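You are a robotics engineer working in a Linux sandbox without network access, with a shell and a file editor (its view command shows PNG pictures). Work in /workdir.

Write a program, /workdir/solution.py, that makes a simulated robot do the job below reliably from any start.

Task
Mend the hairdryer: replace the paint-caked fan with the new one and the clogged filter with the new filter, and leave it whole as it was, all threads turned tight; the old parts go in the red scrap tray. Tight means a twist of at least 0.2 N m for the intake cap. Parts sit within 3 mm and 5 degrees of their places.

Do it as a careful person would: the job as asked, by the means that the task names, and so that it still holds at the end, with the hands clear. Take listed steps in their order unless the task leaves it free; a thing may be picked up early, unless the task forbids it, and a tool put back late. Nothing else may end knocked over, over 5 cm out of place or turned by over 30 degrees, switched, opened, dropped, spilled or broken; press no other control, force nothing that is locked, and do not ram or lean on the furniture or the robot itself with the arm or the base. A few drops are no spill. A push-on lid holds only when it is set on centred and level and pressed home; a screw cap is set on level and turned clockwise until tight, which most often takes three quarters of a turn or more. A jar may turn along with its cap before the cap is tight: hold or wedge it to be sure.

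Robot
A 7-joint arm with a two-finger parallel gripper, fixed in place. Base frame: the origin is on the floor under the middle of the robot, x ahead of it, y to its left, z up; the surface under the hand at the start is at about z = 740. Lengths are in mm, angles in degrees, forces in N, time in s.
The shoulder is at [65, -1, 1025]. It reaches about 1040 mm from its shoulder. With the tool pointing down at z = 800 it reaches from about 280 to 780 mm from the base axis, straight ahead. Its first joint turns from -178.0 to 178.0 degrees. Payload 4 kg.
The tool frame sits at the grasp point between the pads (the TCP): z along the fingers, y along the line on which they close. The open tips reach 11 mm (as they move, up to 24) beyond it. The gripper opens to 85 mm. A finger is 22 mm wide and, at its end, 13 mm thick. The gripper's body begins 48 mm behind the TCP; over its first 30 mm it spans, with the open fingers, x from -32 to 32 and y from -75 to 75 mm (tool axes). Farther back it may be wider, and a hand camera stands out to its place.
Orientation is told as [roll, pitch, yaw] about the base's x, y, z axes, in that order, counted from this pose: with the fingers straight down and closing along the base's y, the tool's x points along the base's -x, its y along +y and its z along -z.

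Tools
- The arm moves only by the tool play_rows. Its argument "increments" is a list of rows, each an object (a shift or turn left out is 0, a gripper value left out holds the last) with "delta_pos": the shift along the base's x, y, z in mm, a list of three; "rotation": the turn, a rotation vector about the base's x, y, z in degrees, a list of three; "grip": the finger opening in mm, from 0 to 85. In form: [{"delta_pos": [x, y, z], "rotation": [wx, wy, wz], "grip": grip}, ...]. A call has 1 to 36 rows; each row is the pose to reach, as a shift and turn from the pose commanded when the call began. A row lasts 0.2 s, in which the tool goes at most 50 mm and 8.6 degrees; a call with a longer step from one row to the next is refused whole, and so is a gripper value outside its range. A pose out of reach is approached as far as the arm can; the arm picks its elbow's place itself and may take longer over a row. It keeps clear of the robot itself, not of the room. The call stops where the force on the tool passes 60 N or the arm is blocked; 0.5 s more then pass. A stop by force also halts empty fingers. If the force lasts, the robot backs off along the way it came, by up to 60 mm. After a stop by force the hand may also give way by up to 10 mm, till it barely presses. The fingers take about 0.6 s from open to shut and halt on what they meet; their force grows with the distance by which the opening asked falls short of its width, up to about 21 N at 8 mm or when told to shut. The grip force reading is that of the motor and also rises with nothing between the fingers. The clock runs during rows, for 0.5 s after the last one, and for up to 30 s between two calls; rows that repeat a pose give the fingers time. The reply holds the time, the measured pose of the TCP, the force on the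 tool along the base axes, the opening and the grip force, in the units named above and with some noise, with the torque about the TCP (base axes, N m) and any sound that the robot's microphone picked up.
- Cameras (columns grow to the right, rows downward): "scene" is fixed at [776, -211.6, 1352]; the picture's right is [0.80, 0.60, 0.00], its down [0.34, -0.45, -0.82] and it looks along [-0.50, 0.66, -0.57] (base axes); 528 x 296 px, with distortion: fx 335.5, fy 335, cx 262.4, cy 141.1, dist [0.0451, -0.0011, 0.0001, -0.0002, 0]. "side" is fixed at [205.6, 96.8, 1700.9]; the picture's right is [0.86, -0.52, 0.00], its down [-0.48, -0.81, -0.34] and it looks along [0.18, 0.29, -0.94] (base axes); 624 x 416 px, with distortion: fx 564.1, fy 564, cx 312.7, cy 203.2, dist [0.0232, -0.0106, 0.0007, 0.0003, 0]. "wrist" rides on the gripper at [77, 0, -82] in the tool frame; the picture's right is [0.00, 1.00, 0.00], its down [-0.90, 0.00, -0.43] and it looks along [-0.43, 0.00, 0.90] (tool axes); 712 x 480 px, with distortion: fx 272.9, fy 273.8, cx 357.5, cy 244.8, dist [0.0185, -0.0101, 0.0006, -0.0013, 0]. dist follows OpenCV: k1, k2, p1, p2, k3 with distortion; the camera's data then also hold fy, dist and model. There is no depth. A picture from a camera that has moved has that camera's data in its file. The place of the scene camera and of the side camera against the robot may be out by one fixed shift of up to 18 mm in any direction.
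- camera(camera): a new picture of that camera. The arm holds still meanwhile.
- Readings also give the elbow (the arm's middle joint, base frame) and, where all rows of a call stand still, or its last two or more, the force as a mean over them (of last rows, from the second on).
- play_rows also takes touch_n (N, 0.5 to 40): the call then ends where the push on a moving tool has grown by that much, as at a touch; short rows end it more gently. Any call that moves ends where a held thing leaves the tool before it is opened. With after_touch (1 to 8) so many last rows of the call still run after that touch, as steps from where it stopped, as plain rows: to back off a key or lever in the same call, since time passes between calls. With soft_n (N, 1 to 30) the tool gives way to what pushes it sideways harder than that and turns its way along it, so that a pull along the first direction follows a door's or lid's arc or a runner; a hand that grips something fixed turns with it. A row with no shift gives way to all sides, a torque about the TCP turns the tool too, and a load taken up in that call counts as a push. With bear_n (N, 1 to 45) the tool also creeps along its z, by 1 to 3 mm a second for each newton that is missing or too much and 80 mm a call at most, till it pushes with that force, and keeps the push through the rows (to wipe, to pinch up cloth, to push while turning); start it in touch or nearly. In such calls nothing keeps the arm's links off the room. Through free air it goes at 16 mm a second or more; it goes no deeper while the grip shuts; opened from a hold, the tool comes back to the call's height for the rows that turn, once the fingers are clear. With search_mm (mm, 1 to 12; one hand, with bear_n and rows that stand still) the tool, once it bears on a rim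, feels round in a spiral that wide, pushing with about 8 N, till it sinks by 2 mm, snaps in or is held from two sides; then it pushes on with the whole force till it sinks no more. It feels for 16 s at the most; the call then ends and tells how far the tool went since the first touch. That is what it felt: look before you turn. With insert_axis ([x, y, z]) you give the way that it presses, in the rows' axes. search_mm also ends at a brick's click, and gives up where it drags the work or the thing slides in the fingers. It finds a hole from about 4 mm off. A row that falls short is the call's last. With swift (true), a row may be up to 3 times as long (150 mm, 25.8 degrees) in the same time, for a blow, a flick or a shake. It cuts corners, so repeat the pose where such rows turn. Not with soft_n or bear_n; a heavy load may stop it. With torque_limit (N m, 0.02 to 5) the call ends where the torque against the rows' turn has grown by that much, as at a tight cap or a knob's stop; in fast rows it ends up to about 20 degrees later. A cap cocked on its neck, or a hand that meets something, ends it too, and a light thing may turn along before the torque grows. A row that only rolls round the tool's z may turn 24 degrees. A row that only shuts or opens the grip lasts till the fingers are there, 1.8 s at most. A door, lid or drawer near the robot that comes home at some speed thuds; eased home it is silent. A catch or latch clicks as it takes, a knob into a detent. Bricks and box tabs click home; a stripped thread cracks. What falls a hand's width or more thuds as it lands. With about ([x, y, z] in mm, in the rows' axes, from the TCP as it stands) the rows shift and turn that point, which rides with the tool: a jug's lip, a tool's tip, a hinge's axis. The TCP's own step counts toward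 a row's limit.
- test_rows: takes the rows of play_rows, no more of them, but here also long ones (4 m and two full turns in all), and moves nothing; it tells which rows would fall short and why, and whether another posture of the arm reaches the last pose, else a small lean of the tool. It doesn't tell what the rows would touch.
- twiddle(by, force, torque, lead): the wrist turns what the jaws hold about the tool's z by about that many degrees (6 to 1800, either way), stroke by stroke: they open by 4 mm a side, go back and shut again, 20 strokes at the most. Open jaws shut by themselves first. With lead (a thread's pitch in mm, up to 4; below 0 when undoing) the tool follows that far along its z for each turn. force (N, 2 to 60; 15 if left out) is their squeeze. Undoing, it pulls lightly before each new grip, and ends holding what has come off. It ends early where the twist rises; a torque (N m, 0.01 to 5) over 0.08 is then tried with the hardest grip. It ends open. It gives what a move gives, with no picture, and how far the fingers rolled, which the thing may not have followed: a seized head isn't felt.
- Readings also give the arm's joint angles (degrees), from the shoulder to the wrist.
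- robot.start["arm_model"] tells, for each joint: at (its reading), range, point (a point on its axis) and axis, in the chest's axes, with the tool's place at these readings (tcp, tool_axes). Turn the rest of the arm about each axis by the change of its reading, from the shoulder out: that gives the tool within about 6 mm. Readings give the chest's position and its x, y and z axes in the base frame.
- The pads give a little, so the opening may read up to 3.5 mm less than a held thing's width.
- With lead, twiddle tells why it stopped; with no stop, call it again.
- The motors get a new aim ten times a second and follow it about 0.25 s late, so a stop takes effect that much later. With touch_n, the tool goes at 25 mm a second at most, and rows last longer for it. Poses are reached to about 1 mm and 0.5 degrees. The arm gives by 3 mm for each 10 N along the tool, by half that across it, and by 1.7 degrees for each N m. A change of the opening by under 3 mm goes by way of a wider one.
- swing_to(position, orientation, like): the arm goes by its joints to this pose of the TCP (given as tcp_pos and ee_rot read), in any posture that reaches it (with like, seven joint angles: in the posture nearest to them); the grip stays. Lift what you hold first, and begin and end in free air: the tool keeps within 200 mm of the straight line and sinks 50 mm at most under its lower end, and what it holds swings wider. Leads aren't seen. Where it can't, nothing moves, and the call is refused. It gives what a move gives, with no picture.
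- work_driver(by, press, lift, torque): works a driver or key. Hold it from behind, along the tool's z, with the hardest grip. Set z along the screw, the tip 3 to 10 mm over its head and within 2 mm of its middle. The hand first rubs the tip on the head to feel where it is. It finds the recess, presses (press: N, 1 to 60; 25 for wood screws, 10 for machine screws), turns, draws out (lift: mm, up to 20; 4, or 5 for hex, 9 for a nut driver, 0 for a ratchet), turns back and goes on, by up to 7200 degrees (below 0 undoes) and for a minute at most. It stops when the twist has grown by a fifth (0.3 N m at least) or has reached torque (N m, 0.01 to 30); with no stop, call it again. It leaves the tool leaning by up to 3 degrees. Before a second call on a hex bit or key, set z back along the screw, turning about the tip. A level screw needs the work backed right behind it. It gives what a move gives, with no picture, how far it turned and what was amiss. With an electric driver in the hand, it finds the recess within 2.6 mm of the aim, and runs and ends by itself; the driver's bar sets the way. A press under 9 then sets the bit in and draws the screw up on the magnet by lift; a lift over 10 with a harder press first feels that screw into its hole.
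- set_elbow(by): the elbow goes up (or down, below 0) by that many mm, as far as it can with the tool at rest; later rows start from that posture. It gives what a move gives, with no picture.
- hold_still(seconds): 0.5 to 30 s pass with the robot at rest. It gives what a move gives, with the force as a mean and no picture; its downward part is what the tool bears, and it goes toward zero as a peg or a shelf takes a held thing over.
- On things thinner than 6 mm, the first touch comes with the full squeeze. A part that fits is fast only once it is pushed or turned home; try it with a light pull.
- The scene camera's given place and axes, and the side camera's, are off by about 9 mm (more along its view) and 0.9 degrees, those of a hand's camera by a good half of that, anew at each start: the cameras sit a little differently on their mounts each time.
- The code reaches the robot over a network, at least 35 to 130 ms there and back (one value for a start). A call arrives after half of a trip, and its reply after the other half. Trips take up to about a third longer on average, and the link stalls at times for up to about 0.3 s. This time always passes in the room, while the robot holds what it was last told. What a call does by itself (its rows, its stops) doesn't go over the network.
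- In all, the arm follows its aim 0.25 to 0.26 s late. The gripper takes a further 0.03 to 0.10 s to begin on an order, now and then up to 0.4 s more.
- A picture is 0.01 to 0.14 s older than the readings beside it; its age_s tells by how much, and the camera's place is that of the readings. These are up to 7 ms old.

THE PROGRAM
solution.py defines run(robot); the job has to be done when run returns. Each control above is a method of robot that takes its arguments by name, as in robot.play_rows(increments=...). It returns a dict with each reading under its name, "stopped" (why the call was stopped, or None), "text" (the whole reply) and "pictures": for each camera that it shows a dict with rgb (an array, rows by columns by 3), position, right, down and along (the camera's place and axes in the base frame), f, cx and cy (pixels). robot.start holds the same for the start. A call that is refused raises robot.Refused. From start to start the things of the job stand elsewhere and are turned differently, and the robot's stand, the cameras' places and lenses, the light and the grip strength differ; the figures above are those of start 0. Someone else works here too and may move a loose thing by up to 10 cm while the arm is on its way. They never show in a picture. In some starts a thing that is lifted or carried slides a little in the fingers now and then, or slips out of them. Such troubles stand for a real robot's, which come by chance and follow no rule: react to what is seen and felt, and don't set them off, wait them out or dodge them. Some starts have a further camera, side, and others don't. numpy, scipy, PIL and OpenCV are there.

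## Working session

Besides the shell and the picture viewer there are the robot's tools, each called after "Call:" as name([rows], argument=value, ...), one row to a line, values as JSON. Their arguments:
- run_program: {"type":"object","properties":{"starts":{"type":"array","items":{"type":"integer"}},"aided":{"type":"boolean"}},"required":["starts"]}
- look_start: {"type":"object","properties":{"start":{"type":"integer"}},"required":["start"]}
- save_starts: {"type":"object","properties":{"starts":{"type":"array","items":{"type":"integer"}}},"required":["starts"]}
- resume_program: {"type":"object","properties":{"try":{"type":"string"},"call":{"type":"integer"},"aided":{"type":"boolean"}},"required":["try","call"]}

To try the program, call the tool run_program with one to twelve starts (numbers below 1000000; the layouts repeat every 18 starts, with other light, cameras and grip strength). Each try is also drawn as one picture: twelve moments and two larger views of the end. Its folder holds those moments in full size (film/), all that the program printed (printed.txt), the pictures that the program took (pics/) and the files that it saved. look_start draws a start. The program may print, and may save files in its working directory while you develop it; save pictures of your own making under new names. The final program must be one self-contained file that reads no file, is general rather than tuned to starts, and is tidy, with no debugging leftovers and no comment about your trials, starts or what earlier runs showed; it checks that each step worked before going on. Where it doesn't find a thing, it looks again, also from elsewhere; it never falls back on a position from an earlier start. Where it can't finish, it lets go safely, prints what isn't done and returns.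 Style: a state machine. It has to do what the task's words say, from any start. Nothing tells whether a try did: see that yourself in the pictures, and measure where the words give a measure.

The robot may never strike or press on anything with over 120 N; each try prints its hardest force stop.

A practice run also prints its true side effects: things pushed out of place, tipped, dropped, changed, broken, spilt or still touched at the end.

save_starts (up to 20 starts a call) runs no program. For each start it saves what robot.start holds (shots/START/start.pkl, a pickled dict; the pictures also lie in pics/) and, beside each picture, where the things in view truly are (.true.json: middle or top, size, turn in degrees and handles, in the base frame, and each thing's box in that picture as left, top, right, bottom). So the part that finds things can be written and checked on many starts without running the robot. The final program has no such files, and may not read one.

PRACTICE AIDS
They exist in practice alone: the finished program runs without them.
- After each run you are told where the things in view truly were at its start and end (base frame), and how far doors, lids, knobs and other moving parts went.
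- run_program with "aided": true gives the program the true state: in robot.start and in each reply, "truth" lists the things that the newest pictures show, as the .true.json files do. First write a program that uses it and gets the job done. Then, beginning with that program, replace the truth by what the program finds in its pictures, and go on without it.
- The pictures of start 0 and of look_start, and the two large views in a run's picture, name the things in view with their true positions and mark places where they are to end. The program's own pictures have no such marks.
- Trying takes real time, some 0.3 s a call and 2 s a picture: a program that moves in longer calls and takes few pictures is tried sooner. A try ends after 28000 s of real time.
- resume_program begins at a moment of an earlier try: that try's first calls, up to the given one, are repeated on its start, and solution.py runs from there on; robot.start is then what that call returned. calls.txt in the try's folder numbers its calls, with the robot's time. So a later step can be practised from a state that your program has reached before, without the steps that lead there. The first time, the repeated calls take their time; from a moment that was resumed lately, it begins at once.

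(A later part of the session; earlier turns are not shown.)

```bash
cd /workdir && ls && wc -l src/*.py && cat src/i_job.py
```

```text
dev
mk.sh
pics
runs
shots
solution.py
src
start0
tab.py
  107 src/a_geom.py
  140 src/b_arm.py
   58 src/c_view.py
   67 src/d_calib.py
  130 src/e_fit.py
  129 src/f_things.py
  126 src/g_find.py
  212 src/h_bench.py
  335 src/i_job.py
 1304 total
# ---------------------------------------------------------------- the state machine

State = enum.Enum("State", "FIND_BENCH SURVEY NEXT_STEP SEARCH LOCATE GRASP UNSCREW LIFT SET_DOWN FIT_IN "
                           "TIGHTEN VERIFY FINAL_CHECK RECOVER GIVE_UP DONE")
Place = enum.Enum("Place", "BOARD TRAY DRYER")

# Hand poses round the holder: to the right, away from the robot, height over the table, wrist turn, lean to the right.
SURVEY_POSES = [(35, -50, 320, 140, 0), (35, -50, 260, 100, 25), (35, -50, 260, 20, -25),
                (-145, -40, 260, 0, 25), (-145, -40, 260, 80, -25), (-145, -40, 260, 140, 0)]
SEARCH_POSES = [(-130, -30, 300, 90, 0), (-130, -30, 300, -70, 0), (150, -30, 300, -70, 0), (150, -30, 300, 90, 0),
                (0, -110, 300, 0, 0), (0, 40, 300, 150, 0), (-320, -30, 340, 90, 0), (330, -30, 340, -70, 0)]

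MOST_TROUBLES = 6       # for each step
MOST_STATES = 60        # for each step


class Repair:
    def __init__(self, robot):
        self.robot = robot
        self.arm = Arm(robot)
        self.camera = HandCamera(robot, self.arm)
        self.holder = self.bench = self.held = self.first_view = None
        self.survey_views = []
        self.steps = None
        self.troubles = self.states = 0

    def run(self):
        state = State.FIND_BENCH
        while state is not State.DONE:
            self.states += 1
            try:
                state = getattr(self, state.name.lower())()
            except (Trouble, self.robot.Refused, np.linalg.LinAlgError) as trouble:
                print(f"Trouble in {state.name}: {trouble}")
                self.troubles += 1
                state = State.RECOVER
            if state is not State.DONE and (self.troubles > MOST_TROUBLES or self.states > MOST_STATES):
                state = State.GIVE_UP

    # -- helpers

    @property
    def part(self):
        return self.steps[0][0]

    @property
    def place(self):
        return self.steps[0][1]

    def above(self, tool):
        height = self.bench.dryer.pos[2] + 68 if self.bench else TABLE + 260
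        return self.arm.within_reach(Frame(np.array([*tool.pos[:2], max(height, tool.pos[2])]), tool.axes))

    def rise(self):
        top = self.above(self.arm.aim)
        if top.pos[2] - self.arm.aim.pos[2] > 10:
            self.arm.move(top, step=25)

    def travel(self, tool, grip=None):
        self.rise()
        self.arm.move(self.above(tool), grip=grip)

    def look_from(self, right, away, height, wrist, lean):
        bearing = self.arm.bearing(self.holder)
        pos = self.holder + right * level(bearing - 90) + away * level(bearing)
        pos[2] = TABLE + height
        up = turn(level(bearing) * lean) @ UP
        self.travel(Frame(pos, Frame.standing(pos, up, self.arm.bearing(pos) - 180 + wrist).axes @ TOOL_DOWN))
        return self.camera.look()

    def holding(self):
        return abs(self.arm.opening - self.part.kind.width) < 4.5

    def look_with_part(self):
        """Measures the part in the fingers. Returns the view of what lies past it, and whether the measure is good."""
        part, view = self.part, self.camera.look()
        for leeway, tries in (([2, 1, 3, 0.7, 1], 6), ([5, 1.5, 9, 3, 12], 20)):
            fit = fit_shape(part.shape, [view], [view.tool @ self.held], [*leeway, min(part.kind.spin_leeway, 4)],
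                            tries, axes=view.tool.axes)
            if fit.score >= SURE_IN_HAND:
                self.held = view.tool.inverse() @ fit.frame
                break
        past = view.behind((view.tool @ self.held).points(solid * 1.1) for solid in part.solids)
        return past, fit.score >= SURE_IN_HAND

    def let_go(self):
        if self.held is not None:
            self.part.pose, self.held = self.arm.tool @ self.held, None
        self.arm.grip(max(self.part.kind.width + RELEASE, self.arm.opening))
        way = self.bench.dryer.z if self.bench.on_dryer(self.part) else UP
        self.arm.move(self.arm.aim.shifted(way * 45), step=12)

    def plan_grasp(self):
        leans = (0,) if self.bench.on_dryer(self.part) else (0, 8, -8, 15, -15, 22, -22, 30, -30)
        option = best_option(self.arm, self.bench, self.part, grasps(self.part, leans))
        if option is None:
            raise Trouble(f"the hand finds no way to the {self.part.name}")
        return option

    def height_over_seat(self, pose):
        return self.bench.seat(self.part).local(pose.pos)[2]

    # -- states

    def find_bench(self):
        self.holder = find_holder([View(picture) for picture in self.robot.start["pictures"].values()])
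        first = self.arm.bearing(self.arm.aim.pos)
        for swing in (0, 45, 90, 45, 0, -45, -90, -135):
            if self.holder is not None and not self.troubles:
                break
            bearing = np.clip(first + swing, -150, 150)
            pos = np.array([*(self.arm.shoulder + 450 * level(bearing))[:2], TABLE + 370])
            self.travel(Frame(pos, turn(UP * (bearing - 60)) @ TOOL_DOWN))
            found = find_holder([self.camera.look(), View(self.robot.camera(camera="scene")["pictures"]["scene"])])
            if found is not None:
                self.holder = found
                break
        if self.holder is None:
            raise Trouble("the dryer in its holder was not found")
        return State.SURVEY

    def survey(self):
        aside = 20 * self.troubles * (-1) ** self.troubles
        views = [self.look_from(right + aside, *rest) for right, *rest in SURVEY_POSES]
        bench = Bench(views, self.camera.calibrate(views), self.holder)
        if bench.tray is None:
            raise Trouble("the scrap tray was not found")
        self.bench = bench
        self.steps = [(bench.cap, Place.BOARD), (bench.old_filter, Place.TRAY), (bench.old_fan, Place.TRAY),
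                      (bench.new_fan, Place.DRYER), (bench.new_filter, Place.DRYER), (bench.cap, Place.DRYER)]
        self.troubles = self.states = 0
        return State.LOCATE

    def next_step(self):
        self.steps.pop(0)
        self.troubles = self.states = 0
        return State.LOCATE if self.steps else State.FINAL_CHECK

    def search(self):
        """Looks over the bench from several places for a part that isn't where it was."""
        for pose in SEARCH_POSES:
            if self.bench.search(self.part, [self.look_from(*pose)]):
                return State.LOCATE
        raise Trouble(f"the {self.part.name} was not found")

    def locate(self):
        """Goes over the part and sees whether it is there."""
        part, bench = self.part, self.bench
        if part.pose is None:
            return State.SEARCH
        expected, option = part.pose, self.plan_grasp()
        self.travel(option.tool, option.opening)
        view = self.first_view = self.camera.look()
        if bench.on_dryer(part):
            if not bench.follow_dryer(view):
                raise Trouble("the dryer is not seen in its holder")
            found = bench.find_on_dryer(part, [view], self.height_over_seat(part.pose))
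            if found and part is bench.old_fan:
                bench.shaft_spin = wrap(heading((bench.dryer.inverse() @ part.pose).axes[:, 0]), 60)
        else:
            found = bench.follow(part, [view]) or bench.search(part, [view])
        if not found:
            part.pose = None
            return State.SEARCH
        return State.GRASP if norm(part.pose.pos - expected.pos) < 12 else State.LOCATE

    def grasp(self):
        part, bench, arm = self.part, self.bench, self.arm
        on_dryer = bench.on_dryer(part)
        if on_dryer:
            part.pose = Frame(bench.dryer.along(bench.dryer.local(part.pose.pos)[2]).pos,
                              tip_over(part.pose.z, bench.dryer.z) @ part.pose.axes)
        else:
            option = self.plan_grasp()
            self.travel(option.tool, option.opening)
            arm.move(option.tool.shifted(UP * 48))
            before, view = part.pose, self.camera.look()
            if not bench.follow(part, [view]) or norm(part.pose.pos - before.pos) > 8:
                bench.search(part, [view])
                return State.LOCATE
            bench.follow(part, [self.first_view, view])
        option, way = self.plan_grasp(), bench.dryer.z if on_dryer else UP
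        if angle_between(option.tool.axes[:, 1], arm.aim.axes[:, 1]) > 25:
            self.travel(option.tool)
        arm.move(option.tool.shifted(way * 38), grip=option.opening)
        if arm.feel(-way * 38, push=5, step=5):
            raise Trouble(f"the fingers met something on the way to the {part.name}")
        arm.line_up(option.tool, 0.6)
        if not on_dryer:
            before = part.pose
            if not bench.follow(part, [self.camera.look()], (3, 3, 1.5, 1.5, 1.5)) or norm(part.pose.pos - before.pos) > 3:
                return State.LOCATE
        arm.grip(0)
        if not self.holding():
            raise Trouble(f"the fingers did not close on the {part.name}")
        held = arm.tool.inverse() @ part.pose
        self.held = Frame(held.pos * [1, 0, 1], held.axes)
        if on_dryer:
            bench.dryer_views = []
        return State.UNSCREW if on_dryer and part is bench.cap else State.LIFT

    def unscrew(self):
        held, self.held = self.held, None
        for _ in range(3):
            if "come off" in (self.arm.twiddle(by=-1000, lead=-THREAD_PITCH, force=20)["stopped"] or "") and self.holding():
                self.held = held
                return State.LIFT
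        raise Trouble("the cap did not come off its thread")

    def lift(self):
        part, arm = self.part, self.arm
        if self.bench.on_dryer(part):
            clear = part.kind.entry + 5 - self.height_over_seat(arm.tool @ self.held)
            if arm.feel(self.bench.dryer.z * max(clear, 5), push=4, step=4):
                self.let_go()
                raise Trouble(f"the {part.name} does not lift off freely")
        else:
            arm.move(arm.aim.shifted(UP * 30), step=10)
        part.pose = None
        return State.FIT_IN if self.place is Place.DRYER else State.SET_DOWN

    def set_down(self):
        """Stands the held part in the tray if it is scrap, or else on a free spot of the board."""
        part, bench, arm = self.part, self.bench, self.arm
        spots_for = bench.tray_spots if self.place is Place.TRAY else bench.free_spots
        for _ in range(5):
            option = best_option(arm, bench, part, placings(part, self.held, spots_for(part)))
            if option is None:
                raise Trouble(f"there is no room to set the {part.name} down")
            if self.first_view is None and norm((option.tool.pos - arm.aim.pos)[:2]) < 25:
                break
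            self.travel(option.tool)
            view, _ = self.look_with_part()
            self.first_view = None
            if self.place is Place.TRAY and not bench.follow_tray(view):
                raise Trouble("the tray is not in sight")
            for other in bench.parts:
                if self.place is not Place.TRAY and other.pose is not None and norm((other.pose.pos - arm.aim.pos)[:2]) < 200 \
                        and not bench.on_dryer(other):
                    bench.follow(other, [view]) or bench.search(other, [view])
        self.travel(option.tool)
        arm.move(option.tool.shifted(UP * 40), step=25)
        if arm.feel(-UP * 28, push=4, step=5) or not arm.feel(-UP * 24, push=2.5, step=2):
            raise Trouble(f"the {part.name} did not meet the surface where it should")
        self.let_go()
        return State.VERIFY

    def fit_in(self):
        """Lowers the held part onto the dryer, and tries a little to the side where it catches."""
        part, kind, bench, arm = self.part, self.part.kind, self.bench, self.arm
        seats = [bench.seat(part).spun(spin) for spin in range(0, 360, kind.spin_step)]
        option = best_option(arm, bench, part, [Option(seat @ self.held.inverse(), kind.width + RELEASE, 0) for seat in seats])
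        if option is None:
            return State.SET_DOWN
        spin = heading((bench.seat(part).inverse() @ option.tool @ self.held).axes[:, 0])
        self.travel(option.tool.shifted(bench.dryer.z * 60))
        for attempt, (x, y, twist) in enumerate(SEATING_TRIES):
            for height in (kind.entry + 12,) * (attempt > 0) + (kind.entry + 4,) * 2:
                view, measured = self.look_with_part()
                if not measured:
                    return State.SET_DOWN
                bench.follow_dryer(view)
                seat = bench.seat(part).nudged([x, y, 0, 0, 0, spin + twist * (kind is FAN)])
                goal = seat @ self.held.inverse()
                hover = goal.shifted(seat.z * height)
                if norm(hover.pos - arm.tool.pos) > 3:
                    arm.move(hover, step=8)
                arm.line_up(hover)
            stretches = [3, 4] + [10] * int(kind.entry / 10)
            arm.creep(goal, -seat.z, stretches + [kind.entry + 9 - sum(stretches)])
            bench.dryer_views = []
            if self.look_with_part()[1] and self.height_over_seat(arm.tool @ self.held) < kind.home:
                if part is bench.cap:
                    return State.TIGHTEN
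                self.let_go()
                return State.VERIFY
            arm.move(arm.aim.shifted(seat.z * (kind.entry + 6 - self.height_over_seat(arm.tool @ self.held))), step=4)
        return State.SET_DOWN

    def tighten(self):
        self.part.pose, self.held = self.arm.tool @ self.held, None
        for _ in range(3):
            stopped = self.arm.twiddle(by=900, lead=THREAD_PITCH, torque=CAP_TORQUE, force=20)["stopped"] or ""
            if "torque asked" in stopped:
                self.let_go()
                return State.VERIFY
        raise Trouble("the cap did not get tight")

    def verify(self):
        """Sees whether the part that was let go is where the step wants it."""
        part, bench = self.part, self.bench
        views = [self.camera.look()]
        if bench.on_dryer(part):
            self.rise()
            if not bench.find_on_dryer(part, views, 6):
                raise Trouble(f"the {part.name} is not seen on its seat")
            bench.follow_dryer(views[0])
            if self.height_over_seat(part.pose) > 1.8 or angle_between(part.pose.z, bench.dryer.z) > 3.5:
                raise Trouble(f"the {part.name} does not sit home")
            return State.NEXT_STEP
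        if not bench.follow(part, views):
            raise Trouble(f"the {part.name} is not where it was let go")
        if self.place is Place.TRAY and not bench.in_tray(part):
            raise Trouble(f"the {part.name} is not in the tray")
        return State.LOCATE if self.place is Place.DRYER else State.NEXT_STEP

    def final_check(self):
        bench = self.bench
        self.rise()
        print("The dryer has its new fan and filter, its cap is tight, and the old parts lie in the tray.")
        return State.DONE

    def recover(self):
        """Gets the hand clear and takes the step up again from what is still known."""
        arm = self.arm
        arm.rest(1.0)
        arm.aim = arm.tool
        if self.bench is None:
            return State.FIND_BENCH
        if self.held is not None and self.holding():
            self.rise()
            return State.FIT_IN if self.place is Place.DRYER else State.SET_DOWN
        if self.held is not None:
            self.part.pose = self.held = None
        arm.grip(max(self.part.kind.width + RELEASE, arm.opening))
        self.rise()
        return State.LOCATE

    def give_up(self):
        print("Not done: " + ", ".join(f"{part.name} to the {place.name.lower()}" for part, place in self.steps or []))
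        return State.DONE


def run(robot):
    Repair(robot).run()
```

```bash
cd /workdir && cat src/h_bench.py src/f_things.py
```

```text
# ---------------------------------------------------------------- the hand's camera

class HandCamera:
    def __init__(self, robot, arm):
        self.robot, self.arm = robot, arm
        self.mount = arm.tool.inverse() @ View(robot.start["pictures"]["wrist"]).given
        self.correction = ORIGIN

    def look(self):
        view = View(self.robot.camera(camera="wrist")["pictures"]["wrist"])
        view.reading, view.opening = self.arm.tool.shifted(-self.arm.bias), self.arm.opening
        return self.place(view)

    def place(self, view):
        view.frame, view.tool = view.given @ self.correction, view.given @ self.mount.inverse()
        view.blind = []
        view.blind = view.behind(view.tool.points(solid) for solid in hand_solids(view.opening)).blind
        return view

    def calibrate(self, views):
        """Finds how the camera really sits, and ties the arm's readings to it. Returns spots in the room."""
        self.correction, points = calibrate(views)
        system = np.vstack([np.hstack([view.reading.axes, np.eye(3, 2)]) for view in views])
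        found = np.linalg.lstsq(system, np.concatenate([v.given.pos - v.reading.pos for v in views]), rcond=None)[0]
        axes = Rotation.from_matrix([view.reading.axes.T @ view.given.axes for view in views]).mean().as_matrix()
        self.mount = Frame(found[:3], axes)
        self.arm.shift_frame(np.append(found[3:], 0))
        for view in views:
            self.place(view)
        return points


# ---------------------------------------------------------------- what is known of the bench

class Bench:
    def __init__(self, views, points, holder):
        self.dryer = find_dryer(views, holder)
        self.floor = self.dryer.pos[2] - DRYER_HEIGHT
        self.wall = find_wall(points, self.dryer)
        self.shaft_spin = 0.0
        self.dryer_views = []
        self.cap = Part("intake cap", CAP, CAP_SHAPE, DARK, self.dryer)
        self.old_filter = Part("clogged filter", FILTER, CLOGGED_SHAPE, DARK)
        self.old_fan = Part("paint-caked fan", FAN, fan_shape(DARK), DARK)
        self.new_fan = Part("new fan", FAN, fan_shape(YELLOW), YELLOW)
        self.new_filter = Part("new filter", FILTER, FILTER_SHAPE, PALE)
        self.parts = [self.cap, self.new_filter, self.old_filter, self.new_fan, self.old_fan]
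        for part in (self.old_filter, self.old_fan):
            part.pose = self.seat(part)

        views = [self.past_dryer(view) for view in views]
        self.tray = find_tray(views, self.dryer.pos, self.floor)
        self.board = Plan(np.array([*self.dryer.pos[:2], self.floor]), 400, 4)
        wood = cv2.medianBlur(np.uint8(self.board.lay(views, is_wood)[0] > 0.5), 5)
        self.free_radius = cv2.distanceTransform(wood, cv2.DIST_L2, 5) * self.board.cell
        for part in (self.new_fan, self.new_filter):
            self.search(part, views[-3:]) or self.search(part, views[:-3])

    def seat(self, part):
        return self.dryer.along(part.kind.seat).spun(self.shaft_spin)

    def on_dryer(self, part):
        if part.pose is None:
            return False
        x, y, z = self.dryer.local(part.pose.pos)
        return np.hypot(x, y) < 25 and z > -20

    def in_tray(self, part):
        if part.pose is None or self.tray is None:
            return False
        x, y, z = np.abs(self.tray.local(part.pose.pos))
        return x < 42 and y < 67 and z < 34

    def past_dryer(self, view):
        """The view without what the dryer, its holder and the panel behind them cover."""
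        solids = [self.dryer.points(box(*sides)) for sides in BODY_BOXES] + [self.dryer.points(drum(30, -105, 25))]
        if self.wall is not None:
            solids.append(self.wall[self.wall[:, 2] > TABLE + 45])
        return view.behind(solids)

    def obstacles(self, but):
        points = [self.dryer.points(BODY_BULK)]
        points += [part.bulk for part in self.parts if part is not but and part.pose is not None]
        points += [] if self.wall is None else [self.wall]
        points += [] if self.tray is None else [self.tray.points(TRAY_BULK)]
        return cKDTree(np.vstack(points))

    def follow(self, part, views, leeway=(4, 4, 3, 8, 8)):
        """Fits a loose part near where it was. Tells whether it is still there."""
        views = [self.past_dryer(view) for view in views]
        fit = fit_shape(part.shape, views, [part.pose], [*leeway, part.kind.spin_leeway], tries=6, reach=5)
        if fit.score >= SURE:
            part.pose = fit.frame
        return fit.score >= SURE

    def search(self, part, views):
        """Looks for a loose part all over the bench. Tells whether it was found."""
        views = [self.past_dryer(view) for view in views]
        middle = np.array([*self.dryer.pos[:2], self.floor + part.kind.foot])
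        fits = [fit_shape(part.shape, views, [Frame.standing(spot)], [6, 6, 1.5, 10, 10, part.kind.spin_leeway], tries=6, reach=6)
                for spot in spots(views, part.colour, middle, 480, part.kind.radius, 6)]
        best = max(fits, key=lambda fit: fit.score, default=None)
        if best is None or best.score < SURE:
            return False
        part.pose = best.frame
        return True

    def follow_tray(self, view):
        """Tells whether the view shows the tray, where it was or elsewhere."""
        views = [self.past_dryer(view)]
        fit = self.tray and fit_shape(TRAY_SHAPE, views, [self.tray], [5, 5, 0.3, 0.1, 0.1, 3], reach=6)
        found = fit.frame if fit and fit.score > 0.4 and fit.count > 60 else find_tray(views, self.dryer.pos, self.floor)
        self.tray = found or self.tray
        return found is not None

    def dryer_shape(self):
        """The dryer as it is now, with its outermost part."""
        for part in filter(self.on_dryer, self.parts):
            seated = norm(part.pose.pos - self.seat(part).pos) < 2.5
            if seated and part in (self.cap, self.new_filter):
                return raised(part.shape, part.kind.seat) + BODY_SHAPE
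            pose = self.dryer.inverse() @ part.pose
            return [Layer([pose.points(solid * 1.1) for solid in part.solids], shows=False)] + BODY_SHAPE
        return BODY_SHAPE

    def follow_dryer(self, view):
        """Measures the dryer anew, in this view and the last ones since it was touched. Tells whether it is seen."""
        shape = self.dryer_shape()
        fit = fit_shape(shape, [view], [self.dryer], [2, 2, 0.3, 0.3, 0.3, 1.5], tries=3, reach=3)
        if fit.score < 0.5:
            fit = fit_shape(shape, [view], [self.dryer], [8, 8, 1, 2, 2, 6], tries=12, reach=8)
        if fit.score < 0.5 or fit.count < 80:
            return False
        if norm(fit.frame.pos - self.dryer.pos) > 2:
            self.dryer_views = []
        self.dryer_views = self.dryer_views[-2:] + [view]
        found = fit_shape(shape, self.dryer_views, [fit.frame], [2, 2, 0.3, 0.3, 0.3, 1.5], reach=1.5).frame
        for part in list(filter(self.on_dryer, self.parts)):
            part.pose = found @ self.dryer.inverse() @ part.pose
        self.dryer = found
        return True

    def find_on_dryer(self, part, views, highest):
        """Fits a part on the dryer, at its seat or up to so far above it. Tells whether it is there."""
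        guesses = [self.seat(part).along(height) for height in np.arange(0, highest + 1, 6)]
        leeway = [1.5, 1.5, 3, 1.5, 1.5, part.kind.spin_leeway]
        fit = fit_shape(part.shape, views, guesses, leeway, tries=8 if len(guesses) == 1 else 4, reach=3)
        if fit.score >= SURE:
            part.pose = fit.frame
        return fit.score >= SURE

    def free_spots(self, part):
        """Places on the board where the part can stand, each with a cost."""
        places, free = self.board.points[::4, ::4].reshape(-1, 3), self.free_radius[::4, ::4].ravel()
        places, free = places[free > part.kind.radius] + UP * part.kind.foot, free[free > part.kind.radius]
        gaps = self.obstacles(part).query(places)[0] - part.kind.radius
        costs = (0.6 * np.maximum(50 - gaps, 0) + 0.5 * np.maximum(part.kind.radius + 18 - free, 0)
                 + 0.03 * np.linalg.norm(places[:, :2], axis=1) + 0.02 * np.linalg.norm(places - self.dryer.pos, axis=1))
        return [(places[i], costs[i]) for i in np.argsort(costs) if gaps[i] > 8][:12]

    def tray_spots(self, part):
        places = self.tray.points([(x, y, 4 + part.kind.foot) for x in (-10, 0, 10) for y in range(-40, 41, 10)])
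        gaps = self.obstacles(part).query(places - UP * 6)[0] - part.kind.radius
        corner = np.abs(self.tray.local(places)[:, 1])
        return [(place, 0.5 * max(14 - gap, 0) + 0.15 * abs(30 - off)) for place, gap, off in zip(places, gaps, corner) if gap > 4]


# ---------------------------------------------------------------- choosing the hand's poses

@dataclass(frozen=True)
class Option:
    tool: Frame
    opening: float
    cost: float


def best_option(arm, bench, part, options):
    """The option that the arm can reach with the most room round the hand, on the way down too."""
    obstacles, now, rated = bench.obstacles(part), arm.wrist_turn(arm.aim), []
    for option in options:
        if option.tool.z[2] > -0.62:
            continue
        spare, wrist = arm.spare_reach(option.tool.shifted(UP * 45)), arm.wrist_turn(option.tool)
        if spare < 6 or abs(wrist) > arm.WRIST_TURN:
            continue
        balls = hand_balls(option.opening)
        centres = option.tool.points(balls[:, :3])
        way_down = centres + UP * np.arange(0, 121, 30)[:, None, None]
        gap = np.min(obstacles.query(way_down, distance_upper_bound=70)[0] - balls[:, 3])
        over_floor = np.min(centres[:, 2] - balls[:, 3]) - bench.floor
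        if gap > 0 and over_floor > -3:
            rated.append((option.cost + 0.08 * max(20 - gap, 0) ** 2 + max(5 - over_floor, 0) + 0.5 * max(20 - spare, 0)
                          + 0.02 * abs(wrist - now) + 0.1 * max(abs(wrist) - 130, 0), option))
    return min(rated, key=lambda pair: pair[0])[1] if rated else None


def grasps(part, leans):
    """Ways to close the fingers across the part, with the tool leaning about the line on which they close."""
    kind = part.kind
    for spin, lean, (margin, cost) in itertools.product(range(0, 360, 15), leans, ((22, 0), (12, 5))):
        depth = kind.depth + 11 * np.sin(np.radians(abs(lean)))
        tool = Frame(part.pose.along(kind.hold).pos, part.pose.spun(spin).axes @ turn(Y * lean) @ TOOL_DOWN).along(-depth)
        looks_along_axis = angle_between(tool.points(CAMERA_PLACE) - part.pose.pos, part.pose.z) < 24
        yield Option(tool, kind.width + margin, cost + 0.5 * abs(lean) + 8 * looks_along_axis)


def placings(part, held, places):
    """Ways to stand the held part upright at one of the places."""
    for (place, cost), spin in itertools.product(places, range(0, 360, 20)):
        yield Option(Frame.standing(place, UP, spin) @ held.inverse(), part.kind.width + RELEASE, cost)


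# ---------------------------------------------------------------- the things and their measures

TABLE = 740.0
BOARD_THICKNESS = 6.0
DRYER_HEIGHT = 154.2            # from the board to the middle of the cap, with the dryer in its holder
THREAD_PITCH = 3.0
CAP_TORQUE = 0.35
RELEASE = 10.0                  # how much wider than a part the fingers open to let it go
CAMERA_PLACE = (77, 0, -82)     # in the tool's frame
SURE, SURE_IN_HAND = 0.42, 0.56  # the least scores of fits that are believed

# Shifts and turns against the measured seat, tried in this order while a part catches.
SEATING_TRIES = [(0, 0, 0), (0, 0, 0), (1.2, 0, 0), (-1.2, 0, 0), (0, 1.2, 15), (0, -1.2, -15), (0, 0, 30)]

YELLOW, PURPLE, RED = (0.5, 0.5, -1.0), (0.3, -1.0, 0.7), (1.0, -0.5, -0.5)
LIGHT, DARK, BLACK_ON_PURPLE = (0.33, 0.33, 0.33), (-0.33, -0.33, -0.33), (-0.45, 0.4, -0.75)
PALE = (-0.6, 0.0, 1.3)


def fan_shape(cue):
    blade = box((6, 19), (-6.7, 6.7), (-0.55, 0.55)) @ turn(36 * X).T - 6.8 * UP
    return [Layer([drum(7, -12, 13)] + [blade @ turn(UP * angle).T for angle in range(0, 360, 60)], cue)]


def handle_solid():
    section = circle(1, 0, 16)[:, [2, 0, 1]]
    section = np.sign(section) * np.abs(section) ** 0.6 * [0, 11.8, 18.1] - 52.3 * UP
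    return np.vstack([section + 20 * X, section + 80 * X])


def hand_solids(opening):
    """Fingers, knuckles and palm, in the tool's frame."""
    tip, solids = finger_reach(opening), [box((-30, 30), (-36, 36), (-52, -70))]
    for side in (-1, 1):
        pad = side * opening / 2
        solids += [np.vstack([box((-11, 11), (pad, pad + 8 * side), (tip - 1,)),
                              box((-11, 11), (pad, pad + 17 * side), (tip - 14, tip - 40))]),
                   np.vstack([box((-14, 14), (pad + 2 * side, pad + 32 * side), (tip - 42,)),
                              box((-14, 14), (12 * side, 75 * side), (-60,))])]
    return solids


def finger_reach(opening):
    return 24 - 13 * (np.clip(opening, 0, 85) / 85) ** 2.2


def hand_balls(opening):
    """Balls (x, y, z, radius) that enclose the hand, its camera and the wrist."""
    tip, pad = finger_reach(opening), opening / 2
    balls = [(0, 0, -80, 36), (84, 0, -96, 25), (-42, 0, -120, 20)] + [(0, 0, z, 44) for z in range(-300, -100, 45)]
    for side in (-1, 1):
        balls += [(x, side * (pad + 6.5), tip - back, 7.5) for x in (-4.5, 4.5) for back in (6.5, 18, 30)]
        balls += [(0, side * (47 + 0.17 * opening), z, 15) for z in (-48, -72)]
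        balls += [(0, side * (pad + 14), tip - 48, 17), (58, side * 28, -150, 28)]
    return np.array(balls, float)


def block(xs, ys, zs, spacing=6.0):
    """Points that fill a box."""
    return box(*(np.linspace(low, high, int(np.ceil((high - low) / spacing)) + 1) for low, high in (xs, ys, zs)))


def post(radius, low, high):
    """Points that fill a drum."""
    return np.vstack([circle(r, z, int(r) + 3) for r in np.arange(radius, 0, -7) for z in np.linspace(low, high, int((high - low) / 6) + 2)])


CAP_SHAPE = ([Layer([circle(radius, 24.7)], None, 1) for radius in (25.15, 21.25, 17.9, 13.7, 10.4, 6.25)]
             + [Layer([drum(28.8, -24.1, 24.7)], DARK)])
FILTER_SHAPE = [Layer([circle(21.45, 18.8)], DARK, 1), Layer([drum(24, 13.7, 18.8)]),
                Layer([drum(22.9, -15.45, 13.7)]), Layer([drum(24.15, -17.9, -15.45)])]
CLOGGED_SHAPE = [Layer([drum(24, -17.9, 18.8)])]
TRAY_SHAPE = [Layer([box((-55, 55), (-80, 80), (2, 22))], RED)]
TRAY_BULK = np.vstack([block(xs, ys, (0, 22)) for side in (-1, 1)
                       for xs, ys in ((sorted((50 * side, 55 * side)), (-80, 80)), ((-55, 55), sorted((75 * side, 80 * side))))])

# The dryer's frame lies in the middle of its screwed-on cap, with x along the handle.
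BODY_SHAPE = [Layer([drum(20.8, -14.1, -13.6)], LIGHT), Layer([drum(24.5, -24.3, -16.7)], BLACK_ON_PURPLE),
              Layer([np.vstack([drum(28.9, -67, -24.3), circle(25.5, -82.5)]), handle_solid()], PURPLE)]
BODY_BOXES = [((-54, 108), (-51, 51), (-155, -138)), ((-42, 42), (-42, 42), (-138, -105)),
              ((35, 75), (-32, 32), (-138, -38)), ((20, 142), (-24, 36), (-80, -28))]
BODY_BULK = np.vstack([post(30, -105, -14)] + [block(*sides) for sides in BODY_BOXES])


@dataclass(frozen=True)
class Kind:
    """What the parts of one sort share. Heights count along the part's axis from its frame."""
    radius: float
    foot: float
    top: float
    width: float        # where the fingers close on it
    hold: float         # height of the point that is gripped
    depth: float        # how far beyond the TCP that point lies
    seat: float         # height of its frame in the dryer's when it is fitted
    entry: float        # how far over its seat it first can meet the dryer
    home: float         # how far over its seat it may stop when it has gone on properly
    spin_step: int      # the fan fits its six-sided shaft every 60 degrees

    @property
    def spin_leeway(self):
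        return 30 if self is FAN else 0.01


CAP = Kind(radius=29, foot=24.3, top=24.7, width=58, hold=4, depth=0, seat=0, entry=47, home=9.5, spin_step=15)
FILTER = Kind(radius=24, foot=18.5, top=18.8, width=48, hold=5, depth=6, seat=2.8, entry=17, home=1.6, spin_step=15)
FAN = Kind(radius=20, foot=12, top=13, width=14, hold=7.5, depth=17.5, seat=2.2, entry=13, home=2.2, spin_step=60)


@dataclass(eq=False)
class Part:
    name: str
    kind: Kind
    shape: list
    colour: tuple       # how it stands out from the bench, as weights of the logarithms of red, green and blue
    pose: Frame = None  # where it was last seen

    @property
    def solids(self):
        return [solid for layer in self.shape if not layer.marking for solid in layer.solids]

    @property
    def bulk(self):
        return self.pose.points(post(self.kind.radius, -self.kind.foot, self.kind.top))


def raised(shape, height, shows=True):
    return [Layer([solid + UP * height for solid in layer.solids], layer.cue, layer.marking, shows) for layer in shape]
```

```bash
cd /workdir && cat src/a_geom.py src/b_arm.py src/c_view.py src/e_fit.py
```

```text
import copy
import enum
import itertools
from dataclasses import dataclass

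import cv2
import numpy as np
from scipy.optimize import least_squares
from scipy.sparse import coo_matrix
from scipy.sparse.csgraph import connected_components
from scipy.spatial import cKDTree
from scipy.spatial.transform import Rotation

# ---------------------------------------------------------------- geometry

X, Y, UP = np.eye(3)
TOOL_DOWN = np.diag([-1.0, 1.0, -1.0])


class Trouble(Exception):
    """A step did not work; the state machine decides what to do about it."""


def norm(v):
    return float(np.linalg.norm(v))


def unit(v):
    return np.asarray(v, float) / norm(v)


def wrap(angle, period=360.0):
    return (angle + period / 2) % period - period / 2


def turn(vector):
    """Rotation matrix of a rotation vector in degrees."""
    return cv2.Rodrigues(np.radians(np.asarray(vector, float)))[0]


def turn_vector(matrix):
    return Rotation.from_matrix(matrix).as_rotvec(degrees=True)


def angle_between(a, b):
    return float(np.degrees(np.arctan2(norm(np.cross(a, b)), np.dot(a, b))))


def tip_over(start, end):
    """The shortest rotation that takes one direction to another."""
    axis = np.cross(start, end)
    if norm(axis) < 1e-9:
        return np.eye(3) if np.dot(start, end) > 0 else turn(180 * X)
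    return turn(unit(axis) * angle_between(start, end))


def heading(v):
    return float(np.degrees(np.arctan2(v[1], v[0])))


def level(angle):
    return np.array([np.cos(np.radians(angle)), np.sin(np.radians(angle)), 0.0])


@dataclass(frozen=True)
class Frame:
    """A place and three axes (the matrix's columns). A part's z runs from its foot to its top."""
    pos: np.ndarray
    axes: np.ndarray

    @staticmethod
    def standing(pos, up=UP, spin=0.0):
        return Frame(np.asarray(pos, float), tip_over(UP, unit(up)) @ turn(UP * spin))

    @property
    def z(self):
        return self.axes[:, 2]

    def __matmul__(self, other):
        return Frame(self.pos + self.axes @ other.pos, self.axes @ other.axes)

    def inverse(self):
        return Frame(-self.axes.T @ self.pos, self.axes.T)

    def points(self, local):
        return self.pos + np.asarray(local, float) @ self.axes.T

    def local(self, points):
        return (np.asarray(points, float) - self.pos) @ self.axes

    def shifted(self, by):
        return Frame(self.pos + by, self.axes)

    def along(self, distance):
        return self.shifted(self.z * distance)

    def spun(self, angle):
        return Frame(self.pos, self.axes @ turn(UP * angle))

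    def nudged(self, change):
        """Shifted by the first three numbers and turned by the last three, in its own axes."""
        return self @ Frame(np.asarray(change[:3], float), turn(change[3:6]))


ORIGIN = Frame(np.zeros(3), np.eye(3))


# ---------------------------------------------------------------- the arm

class Arm:
    """Moves the tool between frames and keeps track of the pose that was last commanded."""

    WRIST_TURN = 155.0

    def __init__(self, robot):
        self.robot = robot
        model = robot.start["arm_model"]
        joints = np.array(model["point"])
        self.shoulder = np.array([*joints[0, :2], joints[1, 2]]) + robot.start["chest position"]
        self.span = norm(joints[3] - joints[1]) + norm(joints[5] - joints[3])
        self.tool_length = norm(model["tcp"] - joints[5])
        self.bias = np.zeros(3)
        self.note(robot.start)
        self.aim = self.tool

    def note(self, reply):
        self.reply = reply
        axes = Rotation.from_euler("xyz", reply["ee_rot"], degrees=True).as_matrix() @ TOOL_DOWN
        self.tool = Frame(reply["tcp_pos"] + self.bias, axes)
        self.opening = reply["gripper_width"]
        return reply

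    def bearing(self, pos):
        return heading(pos - self.shoulder)

    def wrist_turn(self, tool):
        """About what the last joint reads in this pose with the elbow up."""
        flat = tip_over(-tool.z, UP) @ tool.axes @ TOOL_DOWN
        return wrap(heading(flat[:, 0]) - self.bearing(tool.pos) + 180)

    def spare_reach(self, tool):
        return self.span - norm(tool.along(-self.tool_length).pos - self.shoulder)

    def within_reach(self, tool, spare=18.0, pivot=None):
        """The pose, leant outward about the pivot by as much as the arm's length asks."""
        pivot = tool.pos if pivot is None else pivot
        lean = turn(2.0 * np.cross(level(self.bearing(tool.pos)), UP))
        for _ in range(25):
            if self.spare_reach(tool) >= spare:
                break
            tool = Frame(pivot + lean @ (tool.pos - pivot), lean @ tool.axes)
        return tool

    def path(self, goal, step):
        """Poses from the aim to the goal, turning the way round that the last joint allows."""
        start = self.aim
        last_joint = self.reply["joint angles"][6]
        now = last_joint + wrap(self.wrist_turn(start) - last_joint)
        yaw = now + self.bearing(start.pos) - 180
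        swing = self.wrist_turn(goal) + self.bearing(goal.pos) - 180 - yaw
        if abs(wrap(swing)) < 12:
            swing = wrap(swing)
        degrees = abs(swing) + 1.15 * angle_between(start.z, goal.z)
        count = int(max(1, np.ceil(norm(goal.pos - start.pos) / step), np.ceil(degrees / 8)))
        return [Frame(start.pos + (goal.pos - start.pos) * t,
                      Frame.standing(UP, -start.z * (1 - t) - goal.z * t, yaw + swing * t).axes @ TOOL_DOWN)
                for t in np.arange(1, count + 1) / count]

    def play(self, poses, grip=None, **options):
        """One call. Returns why it stopped, or None."""
        rows = [{"delta_pos": (p.pos - self.aim.pos).tolist(),
                 "rotation": turn_vector(p.axes @ self.aim.axes.T).tolist()} for p in poses]
        if grip is not None:
            rows = [dict(row, grip=float(grip)) for row in rows]
        stopped = self.note(self.robot.play_rows(increments=rows, **options))["stopped"]
        if not stopped:
            self.aim = poses[-1]
        elif "touch_n" in options and norm(poses[-1].pos - self.aim.pos) > 1:
            way = unit(poses[-1].pos - self.aim.pos)
            self.aim = self.aim.shifted(way * np.dot(self.tool.pos - self.aim.pos, way))
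        else:
            self.aim = self.tool
        return stopped

    def follow(self, poses, grip=None, **options):
        while poses:
            count = 1
            while count < min(len(poses), 36) and norm(turn_vector(poses[count].axes @ self.aim.axes.T)) < 165:
                count += 1
            stopped = self.play(poses[:count], grip, **options)
            if stopped:
                return stopped
            poses = poses[count:]
        return None

    def move(self, goal, step=35.0, grip=None):
        """A move through free air."""
        stopped = self.follow(self.path(goal, step), grip)
        if stopped:
            raise Trouble(f"a move was stopped: {stopped}")

    def feel(self, shift, push, step):
        """Shifts the tool until the force on it changes by the push. Tells whether it did."""
        count = int(max(1, np.ceil(norm(shift) / step)))
        stopped = self.follow([self.aim.shifted(shift * (i + 1) / count) for i in range(count)], touch_n=push)
        if stopped and "force on the tool changed" not in stopped:
            raise Trouble(f"a careful move was stopped: {stopped}")
        return bool(stopped)

    def line_up(self, goal, tolerance=0.4):
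        """Works off what the joints' friction leaves of a small move through free air."""
        for _ in range(4):
            miss, twist = goal.pos - self.tool.pos, turn_vector(goal.axes @ self.tool.axes.T)
            if (norm(miss) <= tolerance and norm(twist) < 0.5) or norm(miss) > 8:
                break
            if self.play([Frame(self.aim.pos + 0.8 * miss, turn(0.7 * twist) @ self.aim.axes)]):
                raise Trouble("a small correction was stopped")

    def creep(self, goal, way, lengths, push=3.0):
        """Goes along the way through the goal's place, stretch by stretch, and steers back onto that line
        after each. Tells whether it touched something."""
        for length in lengths:
            miss = goal.pos - self.tool.pos
            aside = miss - way * np.dot(miss, way)
            if self.feel(way * length + 0.7 * aside * (norm(aside) > 0.25), push, 2.0):
                return True
        return False

    def rest(self, seconds):
        self.note(self.robot.hold_still(seconds=seconds))

    def shift_frame(self, bias):
        """From here on, poses count in a frame that is shifted against the readings."""
        self.aim = self.aim.shifted(bias - self.bias)
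        self.bias = bias
        self.note(self.reply)

    def grip(self, opening):
        self.play([self.aim], grip=opening)
        return self.opening

    def twiddle(self, **arguments):
        self.note(self.robot.twiddle(**arguments))
        self.aim = self.tool
        return self.reply


# ---------------------------------------------------------------- pictures

class View:
    """A picture with its camera. The correction is the camera's true frame within the given one."""

    def __init__(self, picture, correction=None):
        self.rgb = np.ascontiguousarray(picture["rgb"][..., :3], np.uint8)
        axes = np.column_stack([picture["right"], picture["down"], picture["along"]])
        self.given = Frame(np.array(picture["position"], float), Rotation.from_matrix(axes).as_matrix())
        self.frame = self.given if correction is None else self.given @ correction
        self.focal = np.array([picture["f"], picture.get("fy", picture["f"])], float)
        self.centre = np.array([picture["cx"], picture["cy"]], float)
        self.lens = np.zeros(5)
        if picture.get("dist") is not None:
            self.lens[:len(picture["dist"][:5])] = picture["dist"][:5]
        self.size = np.array(self.rgb.shape[1::-1])
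        self.smooth = cv2.GaussianBlur(self.rgb.astype(np.float32), (0, 0), 0.6)
        self.blind = []

    def project(self, points):
        local = self.frame.local(points)
        depth = np.maximum(local[..., 2], 1.0)
        x, y = np.clip(local[..., 0] / depth, -2, 2), np.clip(local[..., 1] / depth, -2, 2)
        k1, k2, p1, p2, k3 = self.lens
        r2 = np.minimum(x * x + y * y, 3.0)
        radial = 1 + r2 * (k1 + r2 * (k2 + r2 * k3))
        bent = np.stack([x * radial + 2 * p1 * x * y + p2 * (r2 + 2 * x * x),
                         y * radial + p1 * (r2 + 2 * y * y) + 2 * p2 * x * y], -1)
        return bent * self.focal + self.centre

    def slopes(self, pixels):
        """Pixels as x/z and y/z in the camera's axes."""
        matrix = np.array([[self.focal[0], 0, self.centre[0]], [0, self.focal[1], self.centre[1]], [0, 0, 1]])
        return cv2.undistortPoints(np.reshape(pixels, (-1, 1, 2)).astype(float), matrix, self.lens).reshape(-1, 2)

    def behind(self, solids):
        """The same view, blind where these solids stand in it."""
        view = copy.copy(self)
        ahead = [solid[self.frame.local(solid)[:, 2] > 2] for solid in solids]
        view.blind = self.blind + [Outline(self.project(solid)) for solid in ahead if len(solid) > 3]
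        return view

    def shows(self, pixels, margin=2):
        return np.all((pixels >= margin) & (pixels < self.size - 1 - margin), axis=-1)


def sample(image, pixels):
    """Bilinear lookup of a float picture at an array of pixels."""
    x = np.clip(pixels[..., 0], 0, image.shape[1] - 1.001)
    y = np.clip(pixels[..., 1], 0, image.shape[0] - 1.001)
    column, row = x.astype(int), y.astype(int)
    fx, fy = x - column, y - row
    if image.ndim == 3:
        fx, fy = fx[..., None], fy[..., None]
    return ((image[row, column] * (1 - fx) + image[row, column + 1] * fx) * (1 - fy)
            + (image[row + 1, column] * (1 - fx) + image[row + 1, column + 1] * fx) * fy)


# ---------------------------------------------------------------- fitting shapes to edges

def circle(radius, height, count=48):
    angles = np.linspace(0, 2 * np.pi, count, endpoint=False)
    return np.column_stack([radius * np.cos(angles), radius * np.sin(angles), np.full(count, float(height))])


def drum(radius, low, high, top_radius=None):
    return np.vstack([circle(radius, low), circle(top_radius or radius, high)])


def box(xs, ys, zs):
    return np.array(list(itertools.product(xs, ys, zs)), float)


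class Outline:
    """The convex outline of some corners in a picture."""

    def __init__(self, pixels):
        order = cv2.convexHull(pixels.astype(np.float32), returnPoints=False)[:, 0]
        self.order = np.append(order, order[0])
        self.corners = pixels[self.order]
        sides = np.diff(self.corners, axis=0)
        self.lengths = np.maximum(np.linalg.norm(sides, axis=1), 1e-6)
        self.normals = sides[:, ::-1] * [1, -1] / self.lengths[:, None]

    def covers(self, pixels, margin):
        offsets = np.sum(self.corners[:-1] * self.normals, axis=1)
        return np.all(pixels @ self.normals.T < offsets + margin, axis=1)

    def spread(self, points, spacing):
        """Evenly spaced places between the corners' points, and the outward direction at each."""
        ends = np.concatenate([[0], np.cumsum(self.lengths)])
        places = np.arange(spacing / 2, ends[-1], spacing)
        side = np.searchsorted(ends, places) - 1
        share = ((places - ends[side]) / self.lengths[side])[:, None]
        return points[self.order[side]] * (1 - share) + points[self.order[side + 1]] * share, self.normals[side]


@dataclass(frozen=True)
class Layer:
    """Convex solids whose common outline shows as an edge. The cue is the colour step from outside
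    to inside, or None for any step. A marking lies on a face that looks up (1) or down (-1)."""
    solids: list
    cue: tuple = None
    marking: int = 0
    shows: bool = True


def visible_edges(layers, frame, view, spacing):
    """Points of the shape on edges that the view shows, their normals and their cues. Earlier layers hide later ones."""
    eye = frame.local(view.frame.pos)
    hiding, found = [], [(np.zeros((0, 3)), np.zeros((0, 2)), np.zeros((0, 3)))]
    for layer in layers:
        if layer.marking and layer.marking * (eye[2] - layer.solids[0][0, 2]) < 0.3 * norm(eye):
            continue
        outlines = [Outline(view.project(frame.points(solid))) for solid in layer.solids]
        for solid, outline in zip(layer.solids if layer.shows else (), outlines):
            points, normals = outline.spread(solid, spacing)
            pixels = view.project(frame.points(points))
            free = view.shows(pixels)
            for other in hiding + [o for o in outlines if o is not outline] + view.blind:
                free &= ~other.covers(pixels + normals, 1.0)
            found.append((points[free], normals[free], np.tile(layer.cue or (0, 0, 0), (free.sum(), 1))))
        if not layer.marking:
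            hiding += outlines
    return [np.vstack(column) for column in zip(*found)]


def nearest_edges(view, pixels, normals, cues, reach):
    """How far along each normal the picture has a fitting edge, and how clear that is, from 0 to 1."""
    steps = np.arange(-np.ceil(2 * reach) - 3, np.ceil(2 * reach) + 4) / 2
    colours = sample(view.smooth, pixels[:, None] + steps[None, :, None] * normals[:, None])
    changes = colours[:, :-4] - colours[:, 4:]
    strength = np.where(cues.any(axis=1)[:, None], np.einsum("nsc,nc->ns", changes, cues),
                        np.linalg.norm(changes, axis=2) / np.sqrt(3))
    strength /= 0.09 * colours.mean(axis=(1, 2))[:, None] + 4
    before, here, after = strength[:, :-2], strength[:, 1:-1], strength[:, 2:]
    offsets = steps[3:-3] + 0.25 * (before - after) / np.minimum(before - 2 * here + after, -1e-6)
    peaks = np.where((here >= before) & (here > after), np.maximum(here, 0), 0)
    best = np.argmax(np.sqrt(peaks) * np.exp(-(steps[3:-3] / reach) ** 2), axis=1)
    rows = np.arange(len(best))
    return np.clip(offsets[rows, best], -reach - 1, reach + 1), np.minimum(peaks[rows, best], 1.0) ** 2


@dataclass(frozen=True)
class Fit:
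    frame: Frame
    score: float        # the share of the shape's edges that the pictures show
    count: int          # how many places on its edges were in sight
    change: np.ndarray


def refine(shape, views, guess, leeway, axes, change, reaches, spacing):
    """Moves a shape, in a few rounds of shrinking reach, till its edges lie on the pictures' edges."""
    def moved(by):
        return Frame(guess.pos + axes @ by[:3], turn(axes @ by[3:]) @ guess.axes)

    for reach_mm in reaches:
        prior = np.diag(1 / (np.square(leeway) + 0.5 * change ** 2))
        frame, probes = moved(change), [moved(change + 0.01 * step) for step in np.eye(6)]
        left, right, hits = prior.copy(), -prior @ change, np.zeros(0)
        for view in views:
            depth = view.frame.local(frame.pos)[2]
            points, normals, cues = visible_edges(shape if depth > 50 else [], frame, view, spacing)
            if len(points) == 0:
                continue
            reach = max(1.8, reach_mm * view.focal[0] / depth)
            pixels = view.project(frame.points(points))
            offsets, clear = nearest_edges(view, pixels, normals, cues, reach)
            slopes = 100 * np.sum((view.project([p.points(points) for p in probes]) - pixels) * normals, axis=2)
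            weights = np.sqrt(1.5 * spacing / len(points)) * clear / (1 + (offsets / (0.3 * reach)) ** 2)
            left += slopes * weights @ slopes.T
            right += slopes @ (weights * offsets)
            hits = np.append(hits, clear * np.exp(-offsets ** 2))
        change = change + np.linalg.solve(left, right)
    return Fit(moved(change), hits.sum() / max(len(hits), 100 / spacing), len(hits), change)


def fit_shape(shape, views, guesses, leeway, tries=1, reach=4.0, axes=np.eye(3)):
    """The pose near one of the guesses that fits the views best. The leeway tells how far a guess may be
    off, along and about the axes; each guess is tried from several places spread over it."""
    starts = leeway * (2 * ((np.arange(tries)[:, None] * np.sqrt([2, 3, 5, 7, 11, 13]) + 0.5) % 1) - 1)
    rough = [(refine(shape, views, guess, leeway, axes, start, (reach, reach, reach / 2, 1.2, 0.8), 5.0), guess)
             for guess in guesses for start in starts]
    rough.sort(key=lambda pair: -pair[0].score)
    return max((refine(shape, views, guess, leeway, axes, fit.change, (2.0, 1.5, 1.0, 0.8, 0.8), 2.5)
                for fit, guess in rough[:2]), key=lambda fit: fit.score)
```

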